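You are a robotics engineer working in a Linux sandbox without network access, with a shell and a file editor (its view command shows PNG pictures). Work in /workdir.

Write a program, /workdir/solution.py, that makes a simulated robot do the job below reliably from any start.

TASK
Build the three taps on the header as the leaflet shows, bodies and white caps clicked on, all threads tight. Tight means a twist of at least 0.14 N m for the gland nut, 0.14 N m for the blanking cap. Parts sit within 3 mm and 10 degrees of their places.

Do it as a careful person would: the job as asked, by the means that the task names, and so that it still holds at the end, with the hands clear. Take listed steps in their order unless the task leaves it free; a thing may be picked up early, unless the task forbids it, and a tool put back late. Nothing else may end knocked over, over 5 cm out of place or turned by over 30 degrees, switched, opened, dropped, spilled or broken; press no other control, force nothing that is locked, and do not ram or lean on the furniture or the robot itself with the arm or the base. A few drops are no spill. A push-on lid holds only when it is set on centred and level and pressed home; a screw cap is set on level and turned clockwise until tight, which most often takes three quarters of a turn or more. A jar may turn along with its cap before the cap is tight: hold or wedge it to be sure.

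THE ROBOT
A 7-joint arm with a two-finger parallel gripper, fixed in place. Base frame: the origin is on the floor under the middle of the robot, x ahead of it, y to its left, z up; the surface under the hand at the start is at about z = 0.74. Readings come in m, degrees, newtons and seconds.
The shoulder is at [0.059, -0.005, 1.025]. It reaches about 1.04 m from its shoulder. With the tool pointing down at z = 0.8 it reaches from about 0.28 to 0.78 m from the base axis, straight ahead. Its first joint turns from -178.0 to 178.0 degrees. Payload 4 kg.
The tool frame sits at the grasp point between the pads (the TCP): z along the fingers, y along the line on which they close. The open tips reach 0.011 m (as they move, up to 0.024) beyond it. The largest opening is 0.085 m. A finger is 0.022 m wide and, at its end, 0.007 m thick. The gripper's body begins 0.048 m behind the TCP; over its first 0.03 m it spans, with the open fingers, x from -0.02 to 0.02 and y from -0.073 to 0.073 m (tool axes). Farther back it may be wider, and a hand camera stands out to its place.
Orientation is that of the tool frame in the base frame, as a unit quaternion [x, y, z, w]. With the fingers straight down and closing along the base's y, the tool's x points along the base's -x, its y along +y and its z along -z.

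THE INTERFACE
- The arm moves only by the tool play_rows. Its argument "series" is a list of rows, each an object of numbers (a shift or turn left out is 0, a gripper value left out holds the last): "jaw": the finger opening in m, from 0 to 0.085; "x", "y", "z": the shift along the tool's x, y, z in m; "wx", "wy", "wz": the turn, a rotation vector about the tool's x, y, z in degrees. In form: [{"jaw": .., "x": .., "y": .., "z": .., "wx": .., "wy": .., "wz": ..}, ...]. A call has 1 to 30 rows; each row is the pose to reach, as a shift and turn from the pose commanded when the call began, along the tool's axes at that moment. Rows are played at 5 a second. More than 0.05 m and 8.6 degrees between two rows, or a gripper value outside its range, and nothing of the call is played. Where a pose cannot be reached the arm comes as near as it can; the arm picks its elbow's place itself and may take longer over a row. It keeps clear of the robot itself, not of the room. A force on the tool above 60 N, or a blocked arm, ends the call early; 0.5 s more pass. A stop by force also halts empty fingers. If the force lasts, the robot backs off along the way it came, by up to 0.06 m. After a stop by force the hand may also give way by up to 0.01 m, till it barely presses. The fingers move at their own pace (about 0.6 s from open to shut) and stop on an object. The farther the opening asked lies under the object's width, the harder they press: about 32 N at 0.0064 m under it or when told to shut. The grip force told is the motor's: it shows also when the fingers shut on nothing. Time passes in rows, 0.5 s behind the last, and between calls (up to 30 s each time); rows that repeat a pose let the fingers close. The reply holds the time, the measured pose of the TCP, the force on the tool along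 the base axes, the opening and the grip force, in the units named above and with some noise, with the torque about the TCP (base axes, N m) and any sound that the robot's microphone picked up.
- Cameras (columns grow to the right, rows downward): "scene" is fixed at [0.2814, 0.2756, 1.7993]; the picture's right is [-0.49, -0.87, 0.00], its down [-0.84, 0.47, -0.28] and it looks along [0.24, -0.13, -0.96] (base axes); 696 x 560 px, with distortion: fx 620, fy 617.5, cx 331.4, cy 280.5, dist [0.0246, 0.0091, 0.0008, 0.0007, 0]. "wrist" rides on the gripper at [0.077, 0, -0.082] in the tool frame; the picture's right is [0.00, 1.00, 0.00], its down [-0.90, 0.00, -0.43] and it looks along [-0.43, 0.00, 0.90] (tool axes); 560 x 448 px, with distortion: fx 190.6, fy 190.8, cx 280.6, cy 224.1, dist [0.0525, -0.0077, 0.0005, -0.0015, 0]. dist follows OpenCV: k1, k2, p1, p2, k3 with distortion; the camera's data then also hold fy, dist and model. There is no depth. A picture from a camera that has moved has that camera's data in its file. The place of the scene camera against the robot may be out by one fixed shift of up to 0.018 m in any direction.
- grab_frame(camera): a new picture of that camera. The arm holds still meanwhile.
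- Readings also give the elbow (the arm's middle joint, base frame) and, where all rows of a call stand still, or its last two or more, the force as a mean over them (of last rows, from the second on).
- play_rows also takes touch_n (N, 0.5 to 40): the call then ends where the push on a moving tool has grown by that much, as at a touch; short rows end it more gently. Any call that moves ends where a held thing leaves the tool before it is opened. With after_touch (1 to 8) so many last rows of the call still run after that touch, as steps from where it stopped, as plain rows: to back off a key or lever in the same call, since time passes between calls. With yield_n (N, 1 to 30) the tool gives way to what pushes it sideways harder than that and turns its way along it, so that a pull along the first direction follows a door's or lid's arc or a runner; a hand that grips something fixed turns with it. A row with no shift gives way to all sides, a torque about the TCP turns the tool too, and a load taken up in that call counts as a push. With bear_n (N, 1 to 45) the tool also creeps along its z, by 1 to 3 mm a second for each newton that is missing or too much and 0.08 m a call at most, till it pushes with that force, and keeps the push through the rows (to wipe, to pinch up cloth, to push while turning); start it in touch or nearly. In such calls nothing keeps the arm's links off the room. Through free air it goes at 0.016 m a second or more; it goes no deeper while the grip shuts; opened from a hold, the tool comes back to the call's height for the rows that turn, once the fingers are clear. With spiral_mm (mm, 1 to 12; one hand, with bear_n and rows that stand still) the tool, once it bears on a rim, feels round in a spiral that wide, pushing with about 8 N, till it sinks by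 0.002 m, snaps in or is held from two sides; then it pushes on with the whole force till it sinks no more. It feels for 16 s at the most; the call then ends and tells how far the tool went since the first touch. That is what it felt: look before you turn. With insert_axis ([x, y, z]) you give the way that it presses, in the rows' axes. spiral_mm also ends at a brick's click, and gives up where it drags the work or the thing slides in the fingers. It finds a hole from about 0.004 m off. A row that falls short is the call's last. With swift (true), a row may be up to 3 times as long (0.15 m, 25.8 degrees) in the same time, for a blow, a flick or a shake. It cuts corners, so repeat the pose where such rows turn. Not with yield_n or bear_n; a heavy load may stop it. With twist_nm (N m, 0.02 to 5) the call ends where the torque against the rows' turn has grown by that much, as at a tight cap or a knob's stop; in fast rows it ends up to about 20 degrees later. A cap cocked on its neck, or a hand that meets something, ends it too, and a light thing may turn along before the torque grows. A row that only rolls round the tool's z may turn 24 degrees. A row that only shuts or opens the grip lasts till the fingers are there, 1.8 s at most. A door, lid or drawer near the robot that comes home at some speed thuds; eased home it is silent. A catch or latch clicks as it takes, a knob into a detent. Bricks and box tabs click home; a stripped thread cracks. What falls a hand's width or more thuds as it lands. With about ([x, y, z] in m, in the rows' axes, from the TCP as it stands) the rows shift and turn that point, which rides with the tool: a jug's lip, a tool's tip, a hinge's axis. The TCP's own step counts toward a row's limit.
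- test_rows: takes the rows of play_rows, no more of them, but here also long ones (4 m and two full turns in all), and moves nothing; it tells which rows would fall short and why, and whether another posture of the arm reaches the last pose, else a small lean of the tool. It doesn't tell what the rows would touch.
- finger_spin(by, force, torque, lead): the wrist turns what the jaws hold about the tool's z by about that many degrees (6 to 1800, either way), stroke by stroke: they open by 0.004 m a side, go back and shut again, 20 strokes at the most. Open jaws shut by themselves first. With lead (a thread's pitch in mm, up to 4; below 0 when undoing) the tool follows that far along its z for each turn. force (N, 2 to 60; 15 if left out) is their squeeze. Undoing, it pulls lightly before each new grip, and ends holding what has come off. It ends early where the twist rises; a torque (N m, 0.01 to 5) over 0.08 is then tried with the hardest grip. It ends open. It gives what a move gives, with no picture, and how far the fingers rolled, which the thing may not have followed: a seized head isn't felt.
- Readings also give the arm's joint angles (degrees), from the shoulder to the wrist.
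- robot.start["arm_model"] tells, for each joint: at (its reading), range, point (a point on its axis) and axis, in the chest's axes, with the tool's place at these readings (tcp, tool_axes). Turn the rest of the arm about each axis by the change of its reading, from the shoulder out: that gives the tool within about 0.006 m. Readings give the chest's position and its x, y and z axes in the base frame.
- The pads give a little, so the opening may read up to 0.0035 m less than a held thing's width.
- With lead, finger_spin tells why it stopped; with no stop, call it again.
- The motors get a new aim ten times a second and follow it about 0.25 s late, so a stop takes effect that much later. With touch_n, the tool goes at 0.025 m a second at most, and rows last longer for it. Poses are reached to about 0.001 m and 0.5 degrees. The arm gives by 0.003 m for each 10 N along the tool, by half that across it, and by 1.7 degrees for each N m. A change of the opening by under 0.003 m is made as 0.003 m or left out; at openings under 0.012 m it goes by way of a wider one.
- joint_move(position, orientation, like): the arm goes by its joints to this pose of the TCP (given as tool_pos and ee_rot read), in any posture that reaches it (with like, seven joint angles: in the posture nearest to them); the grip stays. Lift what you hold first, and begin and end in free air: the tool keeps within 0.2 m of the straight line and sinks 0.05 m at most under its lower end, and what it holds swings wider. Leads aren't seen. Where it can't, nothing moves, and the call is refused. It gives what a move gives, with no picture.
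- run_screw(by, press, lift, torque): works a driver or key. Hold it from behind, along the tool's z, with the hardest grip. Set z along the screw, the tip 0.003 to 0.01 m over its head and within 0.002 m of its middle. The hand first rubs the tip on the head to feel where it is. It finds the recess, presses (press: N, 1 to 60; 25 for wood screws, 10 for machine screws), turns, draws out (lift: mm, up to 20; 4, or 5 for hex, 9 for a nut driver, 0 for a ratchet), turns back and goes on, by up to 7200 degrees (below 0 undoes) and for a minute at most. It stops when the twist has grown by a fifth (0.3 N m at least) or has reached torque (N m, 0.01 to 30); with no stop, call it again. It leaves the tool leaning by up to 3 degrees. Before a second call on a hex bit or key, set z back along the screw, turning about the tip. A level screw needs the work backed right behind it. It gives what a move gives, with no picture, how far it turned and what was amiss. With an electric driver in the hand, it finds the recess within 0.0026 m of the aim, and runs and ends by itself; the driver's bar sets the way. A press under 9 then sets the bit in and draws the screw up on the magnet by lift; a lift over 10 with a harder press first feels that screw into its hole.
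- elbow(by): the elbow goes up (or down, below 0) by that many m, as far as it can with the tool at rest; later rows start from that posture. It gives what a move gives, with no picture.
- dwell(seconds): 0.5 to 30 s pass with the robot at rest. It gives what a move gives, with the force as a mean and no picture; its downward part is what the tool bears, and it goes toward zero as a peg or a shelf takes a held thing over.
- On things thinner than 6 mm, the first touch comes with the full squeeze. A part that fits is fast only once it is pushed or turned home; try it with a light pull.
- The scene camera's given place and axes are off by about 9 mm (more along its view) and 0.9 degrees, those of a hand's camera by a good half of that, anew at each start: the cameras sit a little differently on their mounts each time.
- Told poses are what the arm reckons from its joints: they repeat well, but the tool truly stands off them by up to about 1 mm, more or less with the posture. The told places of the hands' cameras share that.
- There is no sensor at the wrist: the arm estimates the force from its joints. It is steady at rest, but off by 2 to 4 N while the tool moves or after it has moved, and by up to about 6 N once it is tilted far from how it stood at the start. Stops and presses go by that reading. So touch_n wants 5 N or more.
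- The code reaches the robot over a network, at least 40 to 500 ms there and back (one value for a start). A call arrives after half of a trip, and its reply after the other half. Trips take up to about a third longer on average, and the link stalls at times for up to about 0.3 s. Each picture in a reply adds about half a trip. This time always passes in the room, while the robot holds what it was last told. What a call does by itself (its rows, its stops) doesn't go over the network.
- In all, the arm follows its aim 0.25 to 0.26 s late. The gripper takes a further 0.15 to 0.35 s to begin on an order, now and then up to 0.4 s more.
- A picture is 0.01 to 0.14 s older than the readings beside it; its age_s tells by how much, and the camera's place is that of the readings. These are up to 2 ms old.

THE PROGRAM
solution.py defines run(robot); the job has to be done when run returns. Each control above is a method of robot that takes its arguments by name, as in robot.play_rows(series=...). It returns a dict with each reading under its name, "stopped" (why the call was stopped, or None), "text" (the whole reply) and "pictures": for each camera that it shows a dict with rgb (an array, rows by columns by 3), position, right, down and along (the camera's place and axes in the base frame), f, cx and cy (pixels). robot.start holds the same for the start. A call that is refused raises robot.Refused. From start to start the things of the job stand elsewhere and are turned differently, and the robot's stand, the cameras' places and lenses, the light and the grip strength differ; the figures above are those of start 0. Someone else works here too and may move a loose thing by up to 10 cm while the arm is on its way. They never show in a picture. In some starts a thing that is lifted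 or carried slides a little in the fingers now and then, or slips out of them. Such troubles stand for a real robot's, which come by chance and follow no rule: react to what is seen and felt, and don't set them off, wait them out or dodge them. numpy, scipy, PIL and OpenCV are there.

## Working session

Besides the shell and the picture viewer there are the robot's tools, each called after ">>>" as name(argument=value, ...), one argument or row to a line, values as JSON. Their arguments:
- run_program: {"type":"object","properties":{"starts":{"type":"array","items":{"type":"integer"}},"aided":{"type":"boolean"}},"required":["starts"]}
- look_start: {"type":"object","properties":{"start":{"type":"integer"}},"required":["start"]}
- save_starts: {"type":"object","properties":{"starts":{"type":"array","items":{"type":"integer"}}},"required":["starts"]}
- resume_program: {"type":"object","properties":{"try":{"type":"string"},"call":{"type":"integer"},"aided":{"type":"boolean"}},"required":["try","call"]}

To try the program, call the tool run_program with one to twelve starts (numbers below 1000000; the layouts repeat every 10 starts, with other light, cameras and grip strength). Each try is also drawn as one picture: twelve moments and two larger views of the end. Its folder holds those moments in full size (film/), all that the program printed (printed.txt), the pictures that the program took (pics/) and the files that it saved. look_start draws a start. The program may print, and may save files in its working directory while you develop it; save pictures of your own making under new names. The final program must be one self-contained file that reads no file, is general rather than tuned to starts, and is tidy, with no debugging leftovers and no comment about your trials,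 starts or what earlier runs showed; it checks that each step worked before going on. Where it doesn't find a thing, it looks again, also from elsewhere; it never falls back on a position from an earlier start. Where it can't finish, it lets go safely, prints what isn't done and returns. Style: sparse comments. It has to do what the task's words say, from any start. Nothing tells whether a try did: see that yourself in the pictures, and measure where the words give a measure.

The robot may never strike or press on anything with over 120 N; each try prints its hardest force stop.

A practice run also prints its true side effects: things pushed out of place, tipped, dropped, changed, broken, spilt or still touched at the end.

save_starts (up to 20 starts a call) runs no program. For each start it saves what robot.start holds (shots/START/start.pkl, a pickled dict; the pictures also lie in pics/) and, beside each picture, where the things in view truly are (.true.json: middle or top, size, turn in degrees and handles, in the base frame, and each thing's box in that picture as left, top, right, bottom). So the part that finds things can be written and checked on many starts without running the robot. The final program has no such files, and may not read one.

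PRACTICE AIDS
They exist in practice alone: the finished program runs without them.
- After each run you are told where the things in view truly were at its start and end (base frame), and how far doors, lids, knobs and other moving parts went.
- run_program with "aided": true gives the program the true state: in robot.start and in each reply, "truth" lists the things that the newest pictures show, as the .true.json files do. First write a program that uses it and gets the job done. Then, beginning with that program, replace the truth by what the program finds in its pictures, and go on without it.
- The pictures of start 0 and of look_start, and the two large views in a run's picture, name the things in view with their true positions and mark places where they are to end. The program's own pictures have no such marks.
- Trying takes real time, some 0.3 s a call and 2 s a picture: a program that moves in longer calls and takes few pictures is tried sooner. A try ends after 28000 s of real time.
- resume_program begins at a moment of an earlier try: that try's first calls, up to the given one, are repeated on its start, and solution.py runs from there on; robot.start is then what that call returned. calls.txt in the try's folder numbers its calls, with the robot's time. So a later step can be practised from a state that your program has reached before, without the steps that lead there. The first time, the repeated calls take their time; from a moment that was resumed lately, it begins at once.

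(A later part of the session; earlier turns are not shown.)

```bash
cd /workdir; ls; ls dev runs; cat dev/base1.py; cat dev/vw.py
```

```text
dev
pics
runs
shots
solution.py
start0
v
dev:
base0.py
base1.py
e1.py
e2.py
e3.py
e4.py
e5.py
e6.py
e7.py
e8.py
g1.pkl
geo.py
geo2.py
geo3.py
pr
vw.py

runs:
002_start5
003_start1
004_start1
005_start1
006_start1
007_start1
008_start1
009_start1
010_start1
011_start1
import numpy as np, cv2, pickle, time
from scipy.spatial.transform import Rotation as Rot

def down(psi, tilt=0.0, side=0.0):
    return (Rot.from_euler('z', psi, degrees=True) * Rot.from_euler('x', 180, degrees=True) * Rot.from_euler('yx', [tilt, side], degrees=True)).as_matrix()
def tip(w):
    return 0.011 + 0.05715 * (np.sqrt(1 - (w / 0.1143 - 0.103) ** 2) - 0.767)

class Arm:
    def __init__(s, robot):
        s.r = robot; s.log = []; s.verbose = True; s.take(robot.dwell(seconds=0.5)); s.cp, s.cR = s.p, s.R
    def take(s, o):
        s.o = o
        s.p = np.array(o['tool_pos'], float); s.R = Rot.from_quat(o['ee_rot']).as_matrix()
        return o
    def sync(s):
        s.play([{}, {}, {}], tag='sync'); s.cp, s.cR = s.p, s.R
    def psi(s):
        h = np.degrees(np.arctan2(s.cR[1, 0], s.cR[0, 0]))
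        g = np.degrees(np.arctan2(s.p[1], s.p[0])) + s.o['joint angles'][6]
        return h + 360 * np.round((g - h) / 360)
    def play(s, rows, tag='', **kw):
        o = s.take(s.r.play_rows(series=rows, **kw))
        r = rows[-1]
        s.cp = s.cp + s.cR @ [r.get(k, 0) for k in 'xyz']; s.cR = s.cR @ Rot.from_rotvec([r.get('w' + k, 0) for k in 'xyz'], degrees=True).as_matrix()
        if o['stopped'] or 'bear_n' in kw or 'yield_n' in kw: s.cp, s.cR = s.p, s.R
        if np.linalg.norm(s.cp - s.p) > 0.003: print('SHORT', s.cp, s.brief()); s.cp, s.cR = s.p, s.R
        if tag or kw or o['stopped']: print(tag, len(rows), kw, s.brief())
        return o
    def brief(s):
        o = s.o
        extra = [l for l in o['text'].split('\n') if l.split(':')[0] not in ('clock','tool_pos','ee_rot','contact_force','moment','opening','grasp_force','joint angles','elbow','chest position','chest axes','mean force',"joints allow a turn about the tool's z of")]
        return f"t={o['clock']} p={o['tool_pos']} psi={np.degrees(np.arctan2(s.R[1, 0], s.R[0, 0])):.1f} F={o.get('mean force', o['contact_force'])} M={o['moment']} op={o['opening']} gf={o['grasp_force']} {extra}"
    def go(s, p, psi=None, tilt=0., side=0., jaw=None, step=0.04, still=0, **kw):
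        p = np.array(p, float); p0 = s.cp.copy(); psi0 = s.psi()
        if psi is None: psi = psi0
        w0 = Rot.from_matrix(down(psi0).T @ s.cR).as_rotvec(); w1 = Rot.from_matrix(down(psi).T @ down(psi, tilt, side)).as_rotvec()
        ang = abs(psi - psi0) + np.degrees(np.linalg.norm(w1 - w0))
        n = int(max(1, np.ceil(np.linalg.norm(p - p0) / step), np.ceil(ang / 8.)))
        poses = [(p0 + (p - p0) * t, down(psi0 + (psi - psi0) * t) @ Rot.from_rotvec(w0 + (w1 - w0) * t).as_matrix()) for t in list(np.arange(1, n + 1) / n) + [1] * still]
        for i in range(0, len(poses), 20):
            rows = []
            for q, R in poses[i:i + 20]:
                d = s.cR.T @ (q - s.cp); w = Rot.from_matrix(s.cR.T @ R).as_rotvec(degrees=True)
                row = dict(x=d[0], y=d[1], z=d[2], wx=w[0], wy=w[1], wz=w[2])
                if jaw is not None: row['jaw'] = jaw
                rows.append({k: float(v) for k, v in row.items()})
            o = s.play(rows, **kw)
            if o['stopped']: break
        return o
    def exact(s, p, psi, **kw):
        s.go(p, psi, still=3, **kw); s.cp, s.cR = s.p, s.R
        s.go(p, psi, still=2, **kw)
    def z(s, z, **kw): return s.go([*s.cp[:2], z], **kw)
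    def jaw(s, w):
        return s.play([{'jaw': float(w)}, {}, {}], tag=f'jaw {w}')
    def look(s, tag='', cam='wrist'):
        o = s.r.grab_frame(camera=cam)
        pic = dict(o['pictures'][cam]); pic.update(tag=tag, p=s.p.copy(), R=s.R.copy(), opening=s.o['opening'], truth=o.get('truth'), J=s.o['joint angles'], cam=cam)
        s.log.append(pic)
        print('   T', len(s.log) - 1, [(t['name'][-6:], t['centre'], t['yaw'], t['tilt']) for t in o.get('truth') or [] if t['foot_top_z'][0] > 0.746 or t['name'] == 'tap header'])
        return pic
    def save(s):
        pickle.dump(s.log, open('log.pkl', 'wb'))
def pick(a, xy, ztip, psi, w, grips, tag):
    print('-----', tag)
    a.z(0.93); a.go([*xy, 0.93], psi, jaw=w + 0.014)
    a.exact([*xy, ztip + tip(w) + 0.03], psi); a.look(tag + ' over')
    a.z(ztip + tip(w), step=0.006, still=2, tag='down')
    for g in grips: a.jaw(g)
    a.look(tag + ' gripped')
    a.z(a.cp[2] + 0.02, step=0.005); a.z(0.93)
def hover(a, xy, z, psi, tag):
    a.go([*xy, 0.93], psi); a.exact([*xy, z], psi, step=0.02); a.play([{}, {}], tag='hover'); a.look(tag + ' hover')
def leave(a, w, tag):
    a.jaw(w); a.sync(); a.look(tag + ' let go'); a.z(a.cp[2] + 0.045, step=0.01, still=3); a.look(tag + ' placed')
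OUT = [(0.59025, 0.20195 + d) for d in (0.076, 0, -0.076, -0.144)]
import pickle,numpy as np,cv2,sys,glob
def load(n):
    d=glob.glob(f'/workdir/runs/{int(n):03d}_*')[0]
    f=glob.glob(d+'/**/log.pkl',recursive=True)[0]
    return pickle.load(open(f,'rb'))
def grid(ims,n,fn='/workdir/v/a.png',s=1):
    h=max(i.shape[0] for i in ims);w=max(i.shape[1] for i in ims)
    ims=[np.pad(i,((0,h-i.shape[0]),(0,w-i.shape[1]),(0,0))) for i in ims]
    while len(ims)%n: ims.append(ims[0]*0)
    g=np.vstack([np.hstack(ims[i:i+n]) for i in range(0,len(ims),n)])
    if s!=1: g=cv2.resize(g,None,fx=s,fy=s,interpolation=cv2.INTER_CUBIC if s>1 else cv2.INTER_AREA)
    cv2.imwrite(fn,g[...,::-1])
from scipy.spatial.transform import Rotation as Rot
class V:
    def __init__(s,pic,fix=np.zeros(6)):
        s.pic=pic; s.rgb=pic['rgb']
        R=np.array([pic['right'],pic['down'],pic['along']]).T
        u,_,vt=np.linalg.svd(R); s.R0=u@vt; s.t0=np.array(pic['position'],float)
        s.K=np.array([[pic['f'],0,pic['cx']],[0,pic['fy'],pic['cy']],[0,0,1.]]); s.d=np.array(pic['dist'],float)
        s.setfix(fix)
    def setfix(s,fix):
        s.R=s.R0@Rot.from_rotvec(fix[3:6]).as_matrix(); s.t=s.t0+s.R0@fix[:3]
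    def proj(s,P):
        c=(np.asarray(P)-s.t)@s.R; z=np.maximum(c[...,2],1e-4); x=c[...,0]/z;y=c[...,1]/z
        r2=np.minimum(x*x+y*y,5);k1,k2,p1,p2,k3=s.d; g=1+r2*(k1+r2*(k2+r2*k3))
        return np.stack([s.K[0,0]*(x*g+2*p1*x*y+p2*(r2+2*x*x))+s.K[0,2],s.K[1,1]*(y*g+p1*(r2+2*y*y)+2*p2*x*y)+s.K[1,2]],-1)
    def ray(s,uv):
        n=cv2.undistortPointsIter(np.asarray(uv,float).reshape(-1,1,2),s.K,s.d,None,None,(3,30,1e-6))[:,0]
        d=np.c_[n,np.ones(len(n))]@s.R.T
        return d/np.linalg.norm(d,axis=1)[:,None]
    def face(s,P,half,n=400):
        P=np.array(P,float); d=P-s.t; d/=np.linalg.norm(d)
        r=np.cross(d,[0,0,1]) if abs(d[2])<.97 else s.R[:,0]-d*(s.R[:,0]@d)
        r/=np.linalg.norm(r); dn=np.cross(d,r)
        g=(np.arange(n)-(n-1)/2)/n*2*half
        Q=P+g[None,:,None]*r+g[:,None,None]*dn
        uv=s.proj(Q).astype(np.float32)
        im=cv2.remap(s.rgb,uv[...,0],uv[...,1],cv2.INTER_CUBIC)
        def to(X):
            X=np.asarray(X)-s.t; X=X*(((P-s.t)@d)/(X@d))[...,None]+s.t-P
            return np.stack([X@r,X@dn],-1)/(2*half)*n+(n-1)/2
        return im,to
def bright(im,g=0.7):
    m=np.percentile(im,99.7); return (255*np.clip(im/m,0,1)**g).astype(np.uint8)
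def VB(pic,fix=np.zeros(6)):
    v=V(pic); v.t0=v.t0-[.0007,.00161,.0006]; v.R0=Rot.from_rotvec([.054,.114,-.091],degrees=True).as_matrix()@v.R0; v.setfix(fix); return v
def ortho(v,c,z,hx,hy,res):
    X=c[0]-np.arange(-hx,hx,res);Y=c[1]-np.arange(-hy,hy,res)
    Q=np.stack(np.broadcast_arrays(X[:,None],Y[None,:],z),-1)
    uv=v.proj(Q).astype(np.float32)
    return cv2.remap(v.rgb,uv[...,0],uv[...,1],cv2.INTER_CUBIC)
def hand(L,idx=None,n=7,box=(170,340,195,365),s=1.7,fn='/workdir/v/a.png'):
    ims=[]
    for i,p in enumerate(L):
        if idx is not None and i not in idx: continue
        im=cv2.resize(bright(p['rgb'][box[0]:box[1],box[2]:box[3]])[::-1,::-1].copy(),None,fx=s,fy=s,interpolation=cv2.INTER_CUBIC); cv2.putText(im,f"{i} {p['tag']}",(3,15),0,.5,(255,255,0)); ims.append(im)
    grid(ims,n,fn)
```

```bash
cd /workdir; cat dev/geo.py; cat dev/geo2.py; cat dev/geo3.py; cat dev/pr
```

```text
from vw import *
from scipy.optimize import least_squares
np.set_printoptions(precision=2,suppress=True,linewidth=200)
def circ(r,z,c=(0,0),n=48):
    a=np.arange(n)*2*np.pi/n
    return np.c_[c[0]+r*np.cos(a),c[1]+r*np.sin(a),np.full(n,z)], np.c_[-np.sin(a),np.cos(a),0*a]
def seg(a,b,n=10):
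    a=np.array(a,float);b=np.array(b,float);t=np.linspace(.12,.88,n)[:,None]
    return a+(b-a)*t, np.tile((b-a)/np.linalg.norm(b-a),(n,1))
def rect(cx,cy,w,h,z):
    c=[(cx-w/2,cy-h/2,z),(cx+w/2,cy-h/2,z),(cx+w/2,cy+h/2,z),(cx-w/2,cy+h/2,z)]
    return [seg(c[i],c[(i+1)%4],14 if i%2==0 else 6) for i in range(4)]
def cat(l): return np.vstack([a for a,b in l]),np.vstack([b for a,b in l])
MASK=np.ones((448,560),np.uint8)
cv2.fillPoly(MASK,[np.array([(0,380),(90,305),(140,295),(188,246),(220,246),(220,290),(200,360),(230,343),(335,343),(360,360),(341,290),(341,246),(373,246),(420,295),(470,305),(560,380),(560,448),(0,448)])],0)
MASK[:4]=0;MASK[:,:4]=0;MASK[:,-4:]=0
def search(v,P,T,k,pol=None):
    if not hasattr(v,'f'): v.f=cv2.GaussianBlur(v.rgb.astype(np.float32),(0,0),.6)
    uv=v.proj(P); t=v.proj(P+T*1e-4)-uv; t/=np.linalg.norm(t,axis=1)[:,None]+1e-12; n=np.c_[-t[:,1],t[:,0]]
    s=np.arange(-k-1,k+1.01,.25)
    q=(uv[:,None]+n[:,None]*s[None,:,None]).astype(np.float32)
    pr=sum(cv2.remap(v.f,q[...,0]+np.float32(o*t[:,:1]),q[...,1]+np.float32(o*t[:,1:]),cv2.INTER_CUBIC) for o in (-1,0,1))/3
    d=pr[:,4:]-pr[:,:-4]; s=s[2:-2]; g=np.linalg.norm(d,axis=2)
    if pol is not None: g=g*((d.sum(2)*pol[:,None])>=0)
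    pk=(g[:,1:-1]>=g[:,:-2])&(g[:,1:-1]>g[:,2:])
    sc=g[:,1:-1]*pk*np.exp(-.5*(s[1:-1]/k)**2); j=sc.argmax(1)+1; i=np.arange(len(j))
    a,b,c=g[i,j-1],g[i,j],g[i,j+1]; off=s[j]+.25*.5*(a-c)/np.minimum(a-2*b+c,-1e-6)
    ui=np.clip(np.round(uv).astype(int),0,[559,447])
    w=np.minimum(sc.max(1)/15,1)*(sc.max(1)>4)*MASK[ui[:,1],ui[:,0]]
    off[w==0]=0
    return uv+n*off[:,None],n,w
def fit(vs,model,x0,ks=(8,5,3,2,1.5,1.5),prior=None,fixfn=None,show=True):
    names=list(x0); x=np.array([x0[k] for k in names],float); xi=x.copy()
    for k in ks:
        def setup(x):
            g=dict(zip(names,x))
            if fixfn:
                for v in vs: v.setfix(fixfn(g))
            return g
        g=setup(x); ms=[]
        for v in vs:
            m=model(g,v); u,n,w=search(v,m[0],m[1],k,m[3] if len(m)>3 else None)
            if len(m)>2: w=w*m[2]
            ms.append((u,n,w))
        def per(x):
            g=setup(x)
            return [((v.proj(model(g,v)[0])-u)*n).sum(1)*w for v,(u,n,w) in zip(vs,ms)]
        def res(x): return np.concatenate(per(x)+[(x-xi)*np.array([(prior or {}).get(n,.01)*(30 if k>2.5 and n in (prior or {}) else 1) for n in names])])
        x=least_squares(res,x,loss='cauchy',f_scale=k/5,max_nfev=12,diff_step=None).x
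    if show: print('med',np.array([np.median(abs(r[m[2]>0])) for r,m in zip(per(x),ms)]))
    g=setup(x)
    if show: print({k:round(float(a),2) for k,a in g.items()})
    return g
def fixof(g): return np.r_[np.array([g['cx'],g['cy'],g['cz']])/1000,np.radians([g['rx'],g['ry'],g['rz']])]
def place(P,T,g):
    R=Rot.from_euler('z',g.get('yaw',0),degrees=True).as_matrix()
    return (P@R.T+[g['x'],g['y'],g['z']])/1000,T@R.T
def header(g,v):
    l=[circ(g['ri'],0,((i-1)*g['pitch'] if i<3 else g['x4'],0)) for i in range(4)]
    for i in range(3): l+=rect((i-1)*g['pitch']+g['lx'],-g['ly'],g['lw'],g['lh'],-g['lz'])
    P,T=place(*cat(l),g)
    return P,T,np.ones(len(P)),np.r_[np.ones(192),np.zeros(len(P)-192)]
if __name__=='__main__':
    vs=[VB(p) for p in load(4)[:10]+load(5)[:9]]
    g=fit(vs,header,dict(cx=0.35,cy=3.7,cz=-6.2,rx=-.4,ry=0,rz=0.2,x=590,y=202,z=810,yaw=-90,ri=7.8,pitch=76,x4=144,lx=0,ly=62,lw=55.5,lh=17.6,lz=59.5),fixfn=fixof,ks=(3,2,1.5,1.5,1),prior=dict(ri=.3,pitch=.3,lx=.3,ly=.1,lw=.3,lh=.3,lz=.02))
    pickle.dump(g,open('g1.pkl','wb'))
    ims=[]
    for v in vs[::3]:
        im,to=v.face([.57,.17,.78],.15,640); im=bright(im)
        for u in to(header(g,v)[0]): cv2.circle(im,tuple(np.int32(u*16)),8,(0,255,0),-1,cv2.LINE_AA,4)
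        ims.append(im)
    grid(ims[:6],3,s=.8)
    for v in vs:
        h=fit([v],lambda a,v:header({**g,**a},v),{k:g[k] for k in ('x','y','z','yaw')},ks=(1.5,1),show=False); print(np.array([h[k]-g[k] for k in h]),np.round(v.pic['J']))
from geo import *
G=pickle.load(open('g1.pkl','rb')); FIX=fixof(G); L=load(5)
def views(tag): return [VB(p,FIX) for p in L if p['tag']==tag]
def section(v,c,half=30,z0=-5,z1=65,s=8):
    "picture resampled on the vertical plane through the axis"
    c=np.array(c,float); d=c-v.t*1000; r=np.cross(d,[0,0,1]); r/=np.linalg.norm(r)
    X=np.arange(-half,half,1/s); Z=np.arange(z1,z0,-1/s)
    Q=(c+X[None,:,None]*r+Z[:,None,None]*np.array([0,0,1]))/1000
    uv=v.proj(Q).astype(np.float32); im=bright(cv2.remap(v.rgb,uv[...,0],uv[...,1],cv2.INTER_CUBIC))
    for z in range(0,z1,5):
        y=int((z1-z)*s); cv2.putText(im,str(z),(0,y+4),0,.4,(255,255,0))
        for x in range(-half,half,5): cv2.circle(im,(int((x+half)*s),y),1,(255,0,255) if x else (0,255,0),-1)
    return im
if __name__=='__main__':
    sp=views('spindle')
    ims=[section(sp[i],[520.2,-110,744.4],20,s=10) for i in (2,5,8,11)]
    ims+=[section(sp[5],[520.2,-190,744.4],20,s=10),section(sp[11],[520.2,-30,744.4],20,s=10),section(sp[2],[520.2,-190,744.4],20,s=10),section(views('header')[7],[G['x'],G['y'],760.4],20,s=10)]
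    grid(ims,4)
from geo2 import *
def rings(spec):
    def m(g,v):
        l=[];W=[]
        d=v.t[:2]*1000-[g['x'],g['y']]
        for r,z,mode in spec:
            P,T=circ(g[r],-g[z] if z else 0); l.append((P,T))
            front=((d-P[:,:2])*P[:,:2]).sum(1)>0
            W.append(np.ones(len(P)) if mode=='all' else front*1. if mode=='front' else 1.-front)
        return (*place(*cat(l),g),np.concatenate(W))
    return m
print('seal');fit(views('seal'),rings([('ro',0,'back'),('ri',0,'front'),('ro','h','front')]),dict(x=525,y=452,z=752,ro=17.3,ri=13,h=8),ks=(3,2,1.5,1))
print('seal');fit(views('seal'),rings([('ro',0,'all'),('ri',0,'all')]),dict(x=525,y=452,z=752,ro=17.3,ri=13),ks=(3,2,1.5,1))
print('nut');n=fit(views('nut'),rings([('ro',0,'all'),('ri',0,'all')]),dict(x=694,y=-181,z=760,ro=18,ri=4.3),ks=(3,2,1.5,1))
print('cap');c=fit(views('cap'),rings([('ro',0,'all')]),dict(x=770,y=-74,z=757,ro=8.5),ks=(3,2,1.5,1))
print('yellow');y=fit(views('yellow')+views('seal')[:2]+views('body')[:1],rings([('ro',0,'all')]),dict(x=622,y=460,z=766,ro=17.5),ks=(3,2,1.5,1))
L4=load(4)
bv=[VB(p,FIX) for p in [L4[0],L4[2],L4[3],L4[5],L4[7],L[0],L[1],L[2],L[3],L[15],L[16],L[17],L[9],L[10]]]
print('body');b=fit(bv,rings([('ri',0,'all')]),dict(x=650,y=372,z=794,ri=7.7),ks=(3,2,1.5,1))
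ims=[section(v,[b['x'],b['y'],744.4],70,z0=-15,z1=70,s=6) for v in (bv[3],bv[9],bv[10])]+[section(views('body')[-1],[724.7,584.8,744.4],70,z0=-15,z1=70,s=6)]
top=np.vstack([np.hstack(ims[:2]),np.hstack(ims[2:])])
r=[section(views('cap')[5],[c['x'],c['y'],744.4],20,z0=-15,z1=35,s=10),section(views('nut')[5],[n['x'],n['y'],744.4],20,z0=-15,z1=35,s=10)]
v=views('red')[0]
R=Rot.from_euler('z',64,degrees=True).as_matrix()
X=np.arange(-30,30,1/14);Y=np.arange(-15,15,1/14)
Q=(np.stack(np.broadcast_arrays(X[None],-Y[:,None],0),-1)@R.T+[701.2,56,754.4])/1000
uv=v.proj(Q).astype(np.float32); im=bright(cv2.remap(v.rgb,uv[...,0],uv[...,1],cv2.INTER_CUBIC))
for x in range(0,60,5):
    for yy in range(0,30,5): cv2.circle(im,(x*14,yy*14),1,(0,0,255),-1)
im=np.pad(im,((0,500-im.shape[0]),(0,0),(0,0)))
bot=np.hstack(r+[im]); bot=np.pad(bot,((0,0),(0,top.shape[1]-bot.shape[1]),(0,0)))
grid([np.vstack([top,bot])],1)
#!/bin/sh
sed "s/the commanded pose now lies on the row's line, as far along as the tool got//; s/the commanded pose is now the measured one//" /workdir/runs/$1*/printed.txt | cut -c1-${2:-330}
```

```bash
cd /workdir; for i in 2 3 5 6 7 8; do echo "#### e$i"; cat dev/e$i.py; done
```

```text
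#### e2
def aim(a, tgt, psi, tilt, z, tag, vert=0., side=0., safe=0.87):
    R = down(psi, tilt, side)
    th = np.radians(vert)
    d = down(psi) @ np.array([-np.sin(th), 0, np.cos(th)])
    c = R @ np.array([0.077, 0, -0.082])
    dist = (z + c[2] - tgt[2]) / -d[2]
    p = np.array(tgt) - d * dist - c
    if a.p[2] < safe - .005 and (abs(a.psi() - psi) > 5 or np.linalg.norm(a.p - p) > 0.12): a.go([*a.p[:2], safe], a.psi()); 
    if z < safe and a.p[2] > safe - .005: a.go([*p[:2], safe], psi, tilt, side)
    a.go(p, psi, tilt, side)
    a.look(tag)

def run(robot):
    a = Arm(robot)
    try:
        H = np.array([0.595, 0.17, 0.80])
        a.go([0.55, 0.1, 1.0], -140)
        for psi in (-130, -45, 45, 130):
            aim(a, H, psi, 0, 0.85, 'header', 15, safe=0.85)
        aim(a, H, 90, 0, 0.87, 'header', 15, side=25)
        aim(a, H, 90, 0, 0.87, 'header', 15, side=-25)
        aim(a, H, 90, -35, 0.85, 'header', 40, safe=0.85)
        aim(a, H + [0, .035, 0], 10, -28, 0.84, 'header', 45, safe=0.84)
        aim(a, H + [0, -.105, 0], 10, -28, 0.84, 'header', 45, safe=0.84)
        for tag, P, psis, z in [('seal', [0.525, 0.452, 0.748], (0, 60), 0.775), ('yellow', [0.622, 0.455, 0.76], (0,), 0.80), ('body', [0.72, 0.58, 0.78], (-40, 20, 110), 0.825),
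                ('red', [0.701, 0.056, 0.75], (90, -90), 0.785), ('cap', [0.77, -0.074, 0.755], (90, -90), 0.785), ('nut', [0.694, -0.181, 0.755], (90, -100), 0.785), ('spindle', [0.52, -0.11, 0.785], (-130, -20, 45, 130), 0.825)]:
            for psi in psis:
                aim(a, P, psi, 0, z, tag, 0)
                aim(a, P, psi, 0, z, tag, 35)
                if abs(psi - np.degrees(np.arctan2(P[1], P[0]))) > 65 or P[0] < 0.6:
                    aim(a, P, psi, -30, z, tag, 50)
        a.go([0.5, 0., 1.0], 90)
    finally:
        a.save()
#### e3
def run(robot):
    a = Arm(robot)
    np.set_printoptions(precision=2,suppress=True,linewidth=200)
    M=np.array([[0,-.90277,-.43012],[1,0,0],[0,-.43012,.90277]])
    def rep(tag, P, psi):
        p=a.look(); R=np.array([p['right'],p['down'],p['along']]).T
        print(tag, a.o['clock'], (a.p-P)*1000, Rot.from_matrix(a.R@down(psi).T).as_rotvec(degrees=True), 'cam', (p['position']-P-down(psi)@[.077,0,-.082])*1000, Rot.from_matrix(R@(down(psi)@M).T).as_rotvec(degrees=True), a.o['contact_force'], a.o['moment'])
    cp, cR = a.p.copy(), a.R.copy()
    for P, psi, step in (([0.55, 0.1, 0.9], -90, .04), ([0.55, 0.2, 0.86], -90, .04), ([0.55, 0.2, 0.85], -90, .002), ([0.551, 0.2, 0.85], -90, .002), ([0.6, 0.1, 0.85], 30, .04), ([0.55, 0.1, 0.9], -90, .04)):
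        a.p, a.R = cp, cR
        a.go(P, psi, step=step); cp, cR = np.array(P), down(psi)
        rep('move ', P, psi)
        for i in range(3):
            a.take(robot.dwell(seconds=0.5)); rep('dwell', P, psi)
        a.play([{}, {}, {}]); rep('still', P, psi)
    a.take(robot.dwell(seconds=5)); rep('dwell', P, psi)
    a.verbose=True
    for w in (0.05,0.049,0.045,0.02,0.0,0.03): a.jaw(w); a.look('jaw')
    print(robot.test_rows(series=[{'y':-0.5}]))
    print(robot.test_rows(series=[{'wz':170}]))
    a.save()
#### e5
def run(robot):
    a = Arm(robot)
    try:
        O = OUT[2]
        pick(a, (0.5252, 0.3721), 0.7455, -90, 0.036, (0.031, 0.028,), 'seal')
        a.look('up')
        hover(a, O, 0.8104 + 0.004 + 0.0011 + tip(0.036), -90, 'seal')
        a.z(0.806 + tip(0.036), step=0.001, touch_n=5); a.sync(); a.look('on')
        for w in (0.031, 0.034, 0.038): a.jaw(w); a.look('open')
        leave(a, 0.05, 'seal')
        O = OUT[1]
        off = down(-90)[:2, 1] * 0.0124
        print('----- wall')
        a.z(0.93); a.go([*(np.array((0.5252, 0.4521)) + off), 0.93], -90, jaw=0.018)
        a.exact([*a.cp[:2], 0.79], -90); a.look('over')
        a.z(0.7485 + tip(0.012), step=0.003, touch_n=5); a.sync()
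        for w in (0.012, 0.008, 0.005): a.jaw(w); a.look('wall')
        a.z(0.80, step=0.005); a.z(0.93)
        hover(a, O + off, 0.8104 + 0.004 + 0.004 + tip(0.012), -90, 'seal')
        a.z(0.806 + tip(0.012), step=0.001, touch_n=5); a.sync(); a.look('on')
        leave(a, 0.018, 'seal')
        pick(a, (0.5252, 0.5321), 0.7455, -40, 0.036, (0.028, 0.025, 0.022, 0.019, 0.016, 0.013), 'seal')
        a.look('up')
    finally:
        a.save()
#### e6
def run(robot):
    a = Arm(robot)
    try:
        O = OUT[2]
        pick(a, (0.6171, -0.2001), 0.7444 + 0.003, -90, 0.036, (0.033, 0.029), 'nut')
        hover(a, O, 0.875 + 0.003 + tip(0.036), 130, 'nut')
        a.z(0.83 + tip(0.036), step=0.002, touch_n=6); a.sync(); a.look('nut on')
        a.play([{}] * 5, bear_n=6)
        for k in range(4):
            for i in range(4):
                o = a.play([{'wz': 5.0 * j} for j in range(1, 13)], bear_n=5, twist_nm=0.25)
                if o['stopped']: break
            a.look('turned')
            if o['stopped']: break
            a.jaw(0.046); a.sync(); a.go([*O, a.cp[2]], 130, still=2); a.jaw(0.028)
        a.sync()
        leave(a, 0.05, 'nut')
        pick(a, (0.6391, -0.1061), 0.7444 + 0.003, -38, 0.017, (0.014, 0.010), 'handle')
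        hover(a, O, 0.874 + 0.003 + tip(0.017), -90, 'handle')
        a.z(0.845 + tip(0.017), step=0.0015, touch_n=6); a.sync(); a.look('on')
        leave(a, 0.03, 'handle')
        pick(a, (0.6791, 0.124), 0.7404 + 0.003, -90, 0.017, (0.014, 0.010), 'cap')
        hover(a, O, 0.874 + 0.003 + tip(0.017), -90, 'cap')
        a.z(0.858 + tip(0.017), step=0.0015, touch_n=6); a.sync(); a.look('on')
        for f in (6, 10, 14, 18): a.play([{}] * 8, bear_n=f)
        leave(a, 0.03, 'cap')
        O = OUT[3]
        pick(a, (0.62216, 0.460), 0.7444 + 0.009, -90, 0.035, (0.032, 0.028), 'yellow')
        hover(a, O, 0.814 + 0.009 + tip(0.035), -60, 'yellow')
        a.z(0.795 + tip(0.035), step=0.002, touch_n=6); a.sync(); a.look('on'); a.look('scene', 'scene')
    finally:
        a.save()
#### e7
def run(robot):
    a = Arm(robot)
    try:
        O = OUT[2]
        a.z(0.93); a.go([0.69414, -0.18115, 0.93], -90, jaw=0.05); a.exact([0.69414, -0.18115, 0.8], -90)
        T = [t['centre'] for t in a.look()['truth'] if 'nut' in t['name']]; print(T)
        P = min(T, key=lambda c: np.hypot(c[0] - .617, c[1] + .2))
        pick(a, (P[0] + .0001, P[1] - .0001), 0.7444 + 0.003, -90, 0.036, (0.033, 0.029), 'nut')
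        hover(a, O, 0.875 + 0.003 + tip(0.036), 130, 'nut')
        a.z(0.83 + tip(0.036), step=0.002, touch_n=6); a.sync(); a.look('nut on')
        a.play([{}] * 5, bear_n=6)
        for k in range(4):
            for i in range(8):
                o = a.play([{'wz': 3.0 * j} for j in range(1, 11)], bear_n=5, twist_nm=0.35)
                if o['stopped']: break
            a.look('turned')
            if o['stopped']: break
            a.jaw(0.046); a.sync(); a.go([*O, a.cp[2]], 130, still=2); a.jaw(0.028)
        a.sync()
        for i in range(10):
            o = a.play([{'wz': 1.0}, {'wz': 2.0}, {'wz': 2.0}, {'wz': 2.0}], tag='more')
            if i % 3 == 0: a.look('more')
        leave(a, 0.05, 'nut')
    finally:
        a.save()
#### e8
def run(robot):
    a = Arm(robot)
    try:
        O = OUT[2]
        a.jaw(0.046)
        a.exact([*O, 0.8605], 100)
        for k in range(2):
            o = a.take(robot.finger_spin(by=720, force=30, torque=0.25, lead=2.0)); print('SPIN', a.brief()); a.sync(); a.look('spun')
        a.exact([*O, 0.859], 100); a.jaw(0.0)
        for i in range(7):
            o = a.play([{'wz': 1.0}, {'wz': 2.0}, {'wz': 3.0}, {'wz': 3.0}, {'wz': 3.0}], tag='more')
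            if i % 2 == 0: a.look('more')
        leave(a, 0.05, 'nut')
    finally:
        a.save(); print('\n' * 2500)
```

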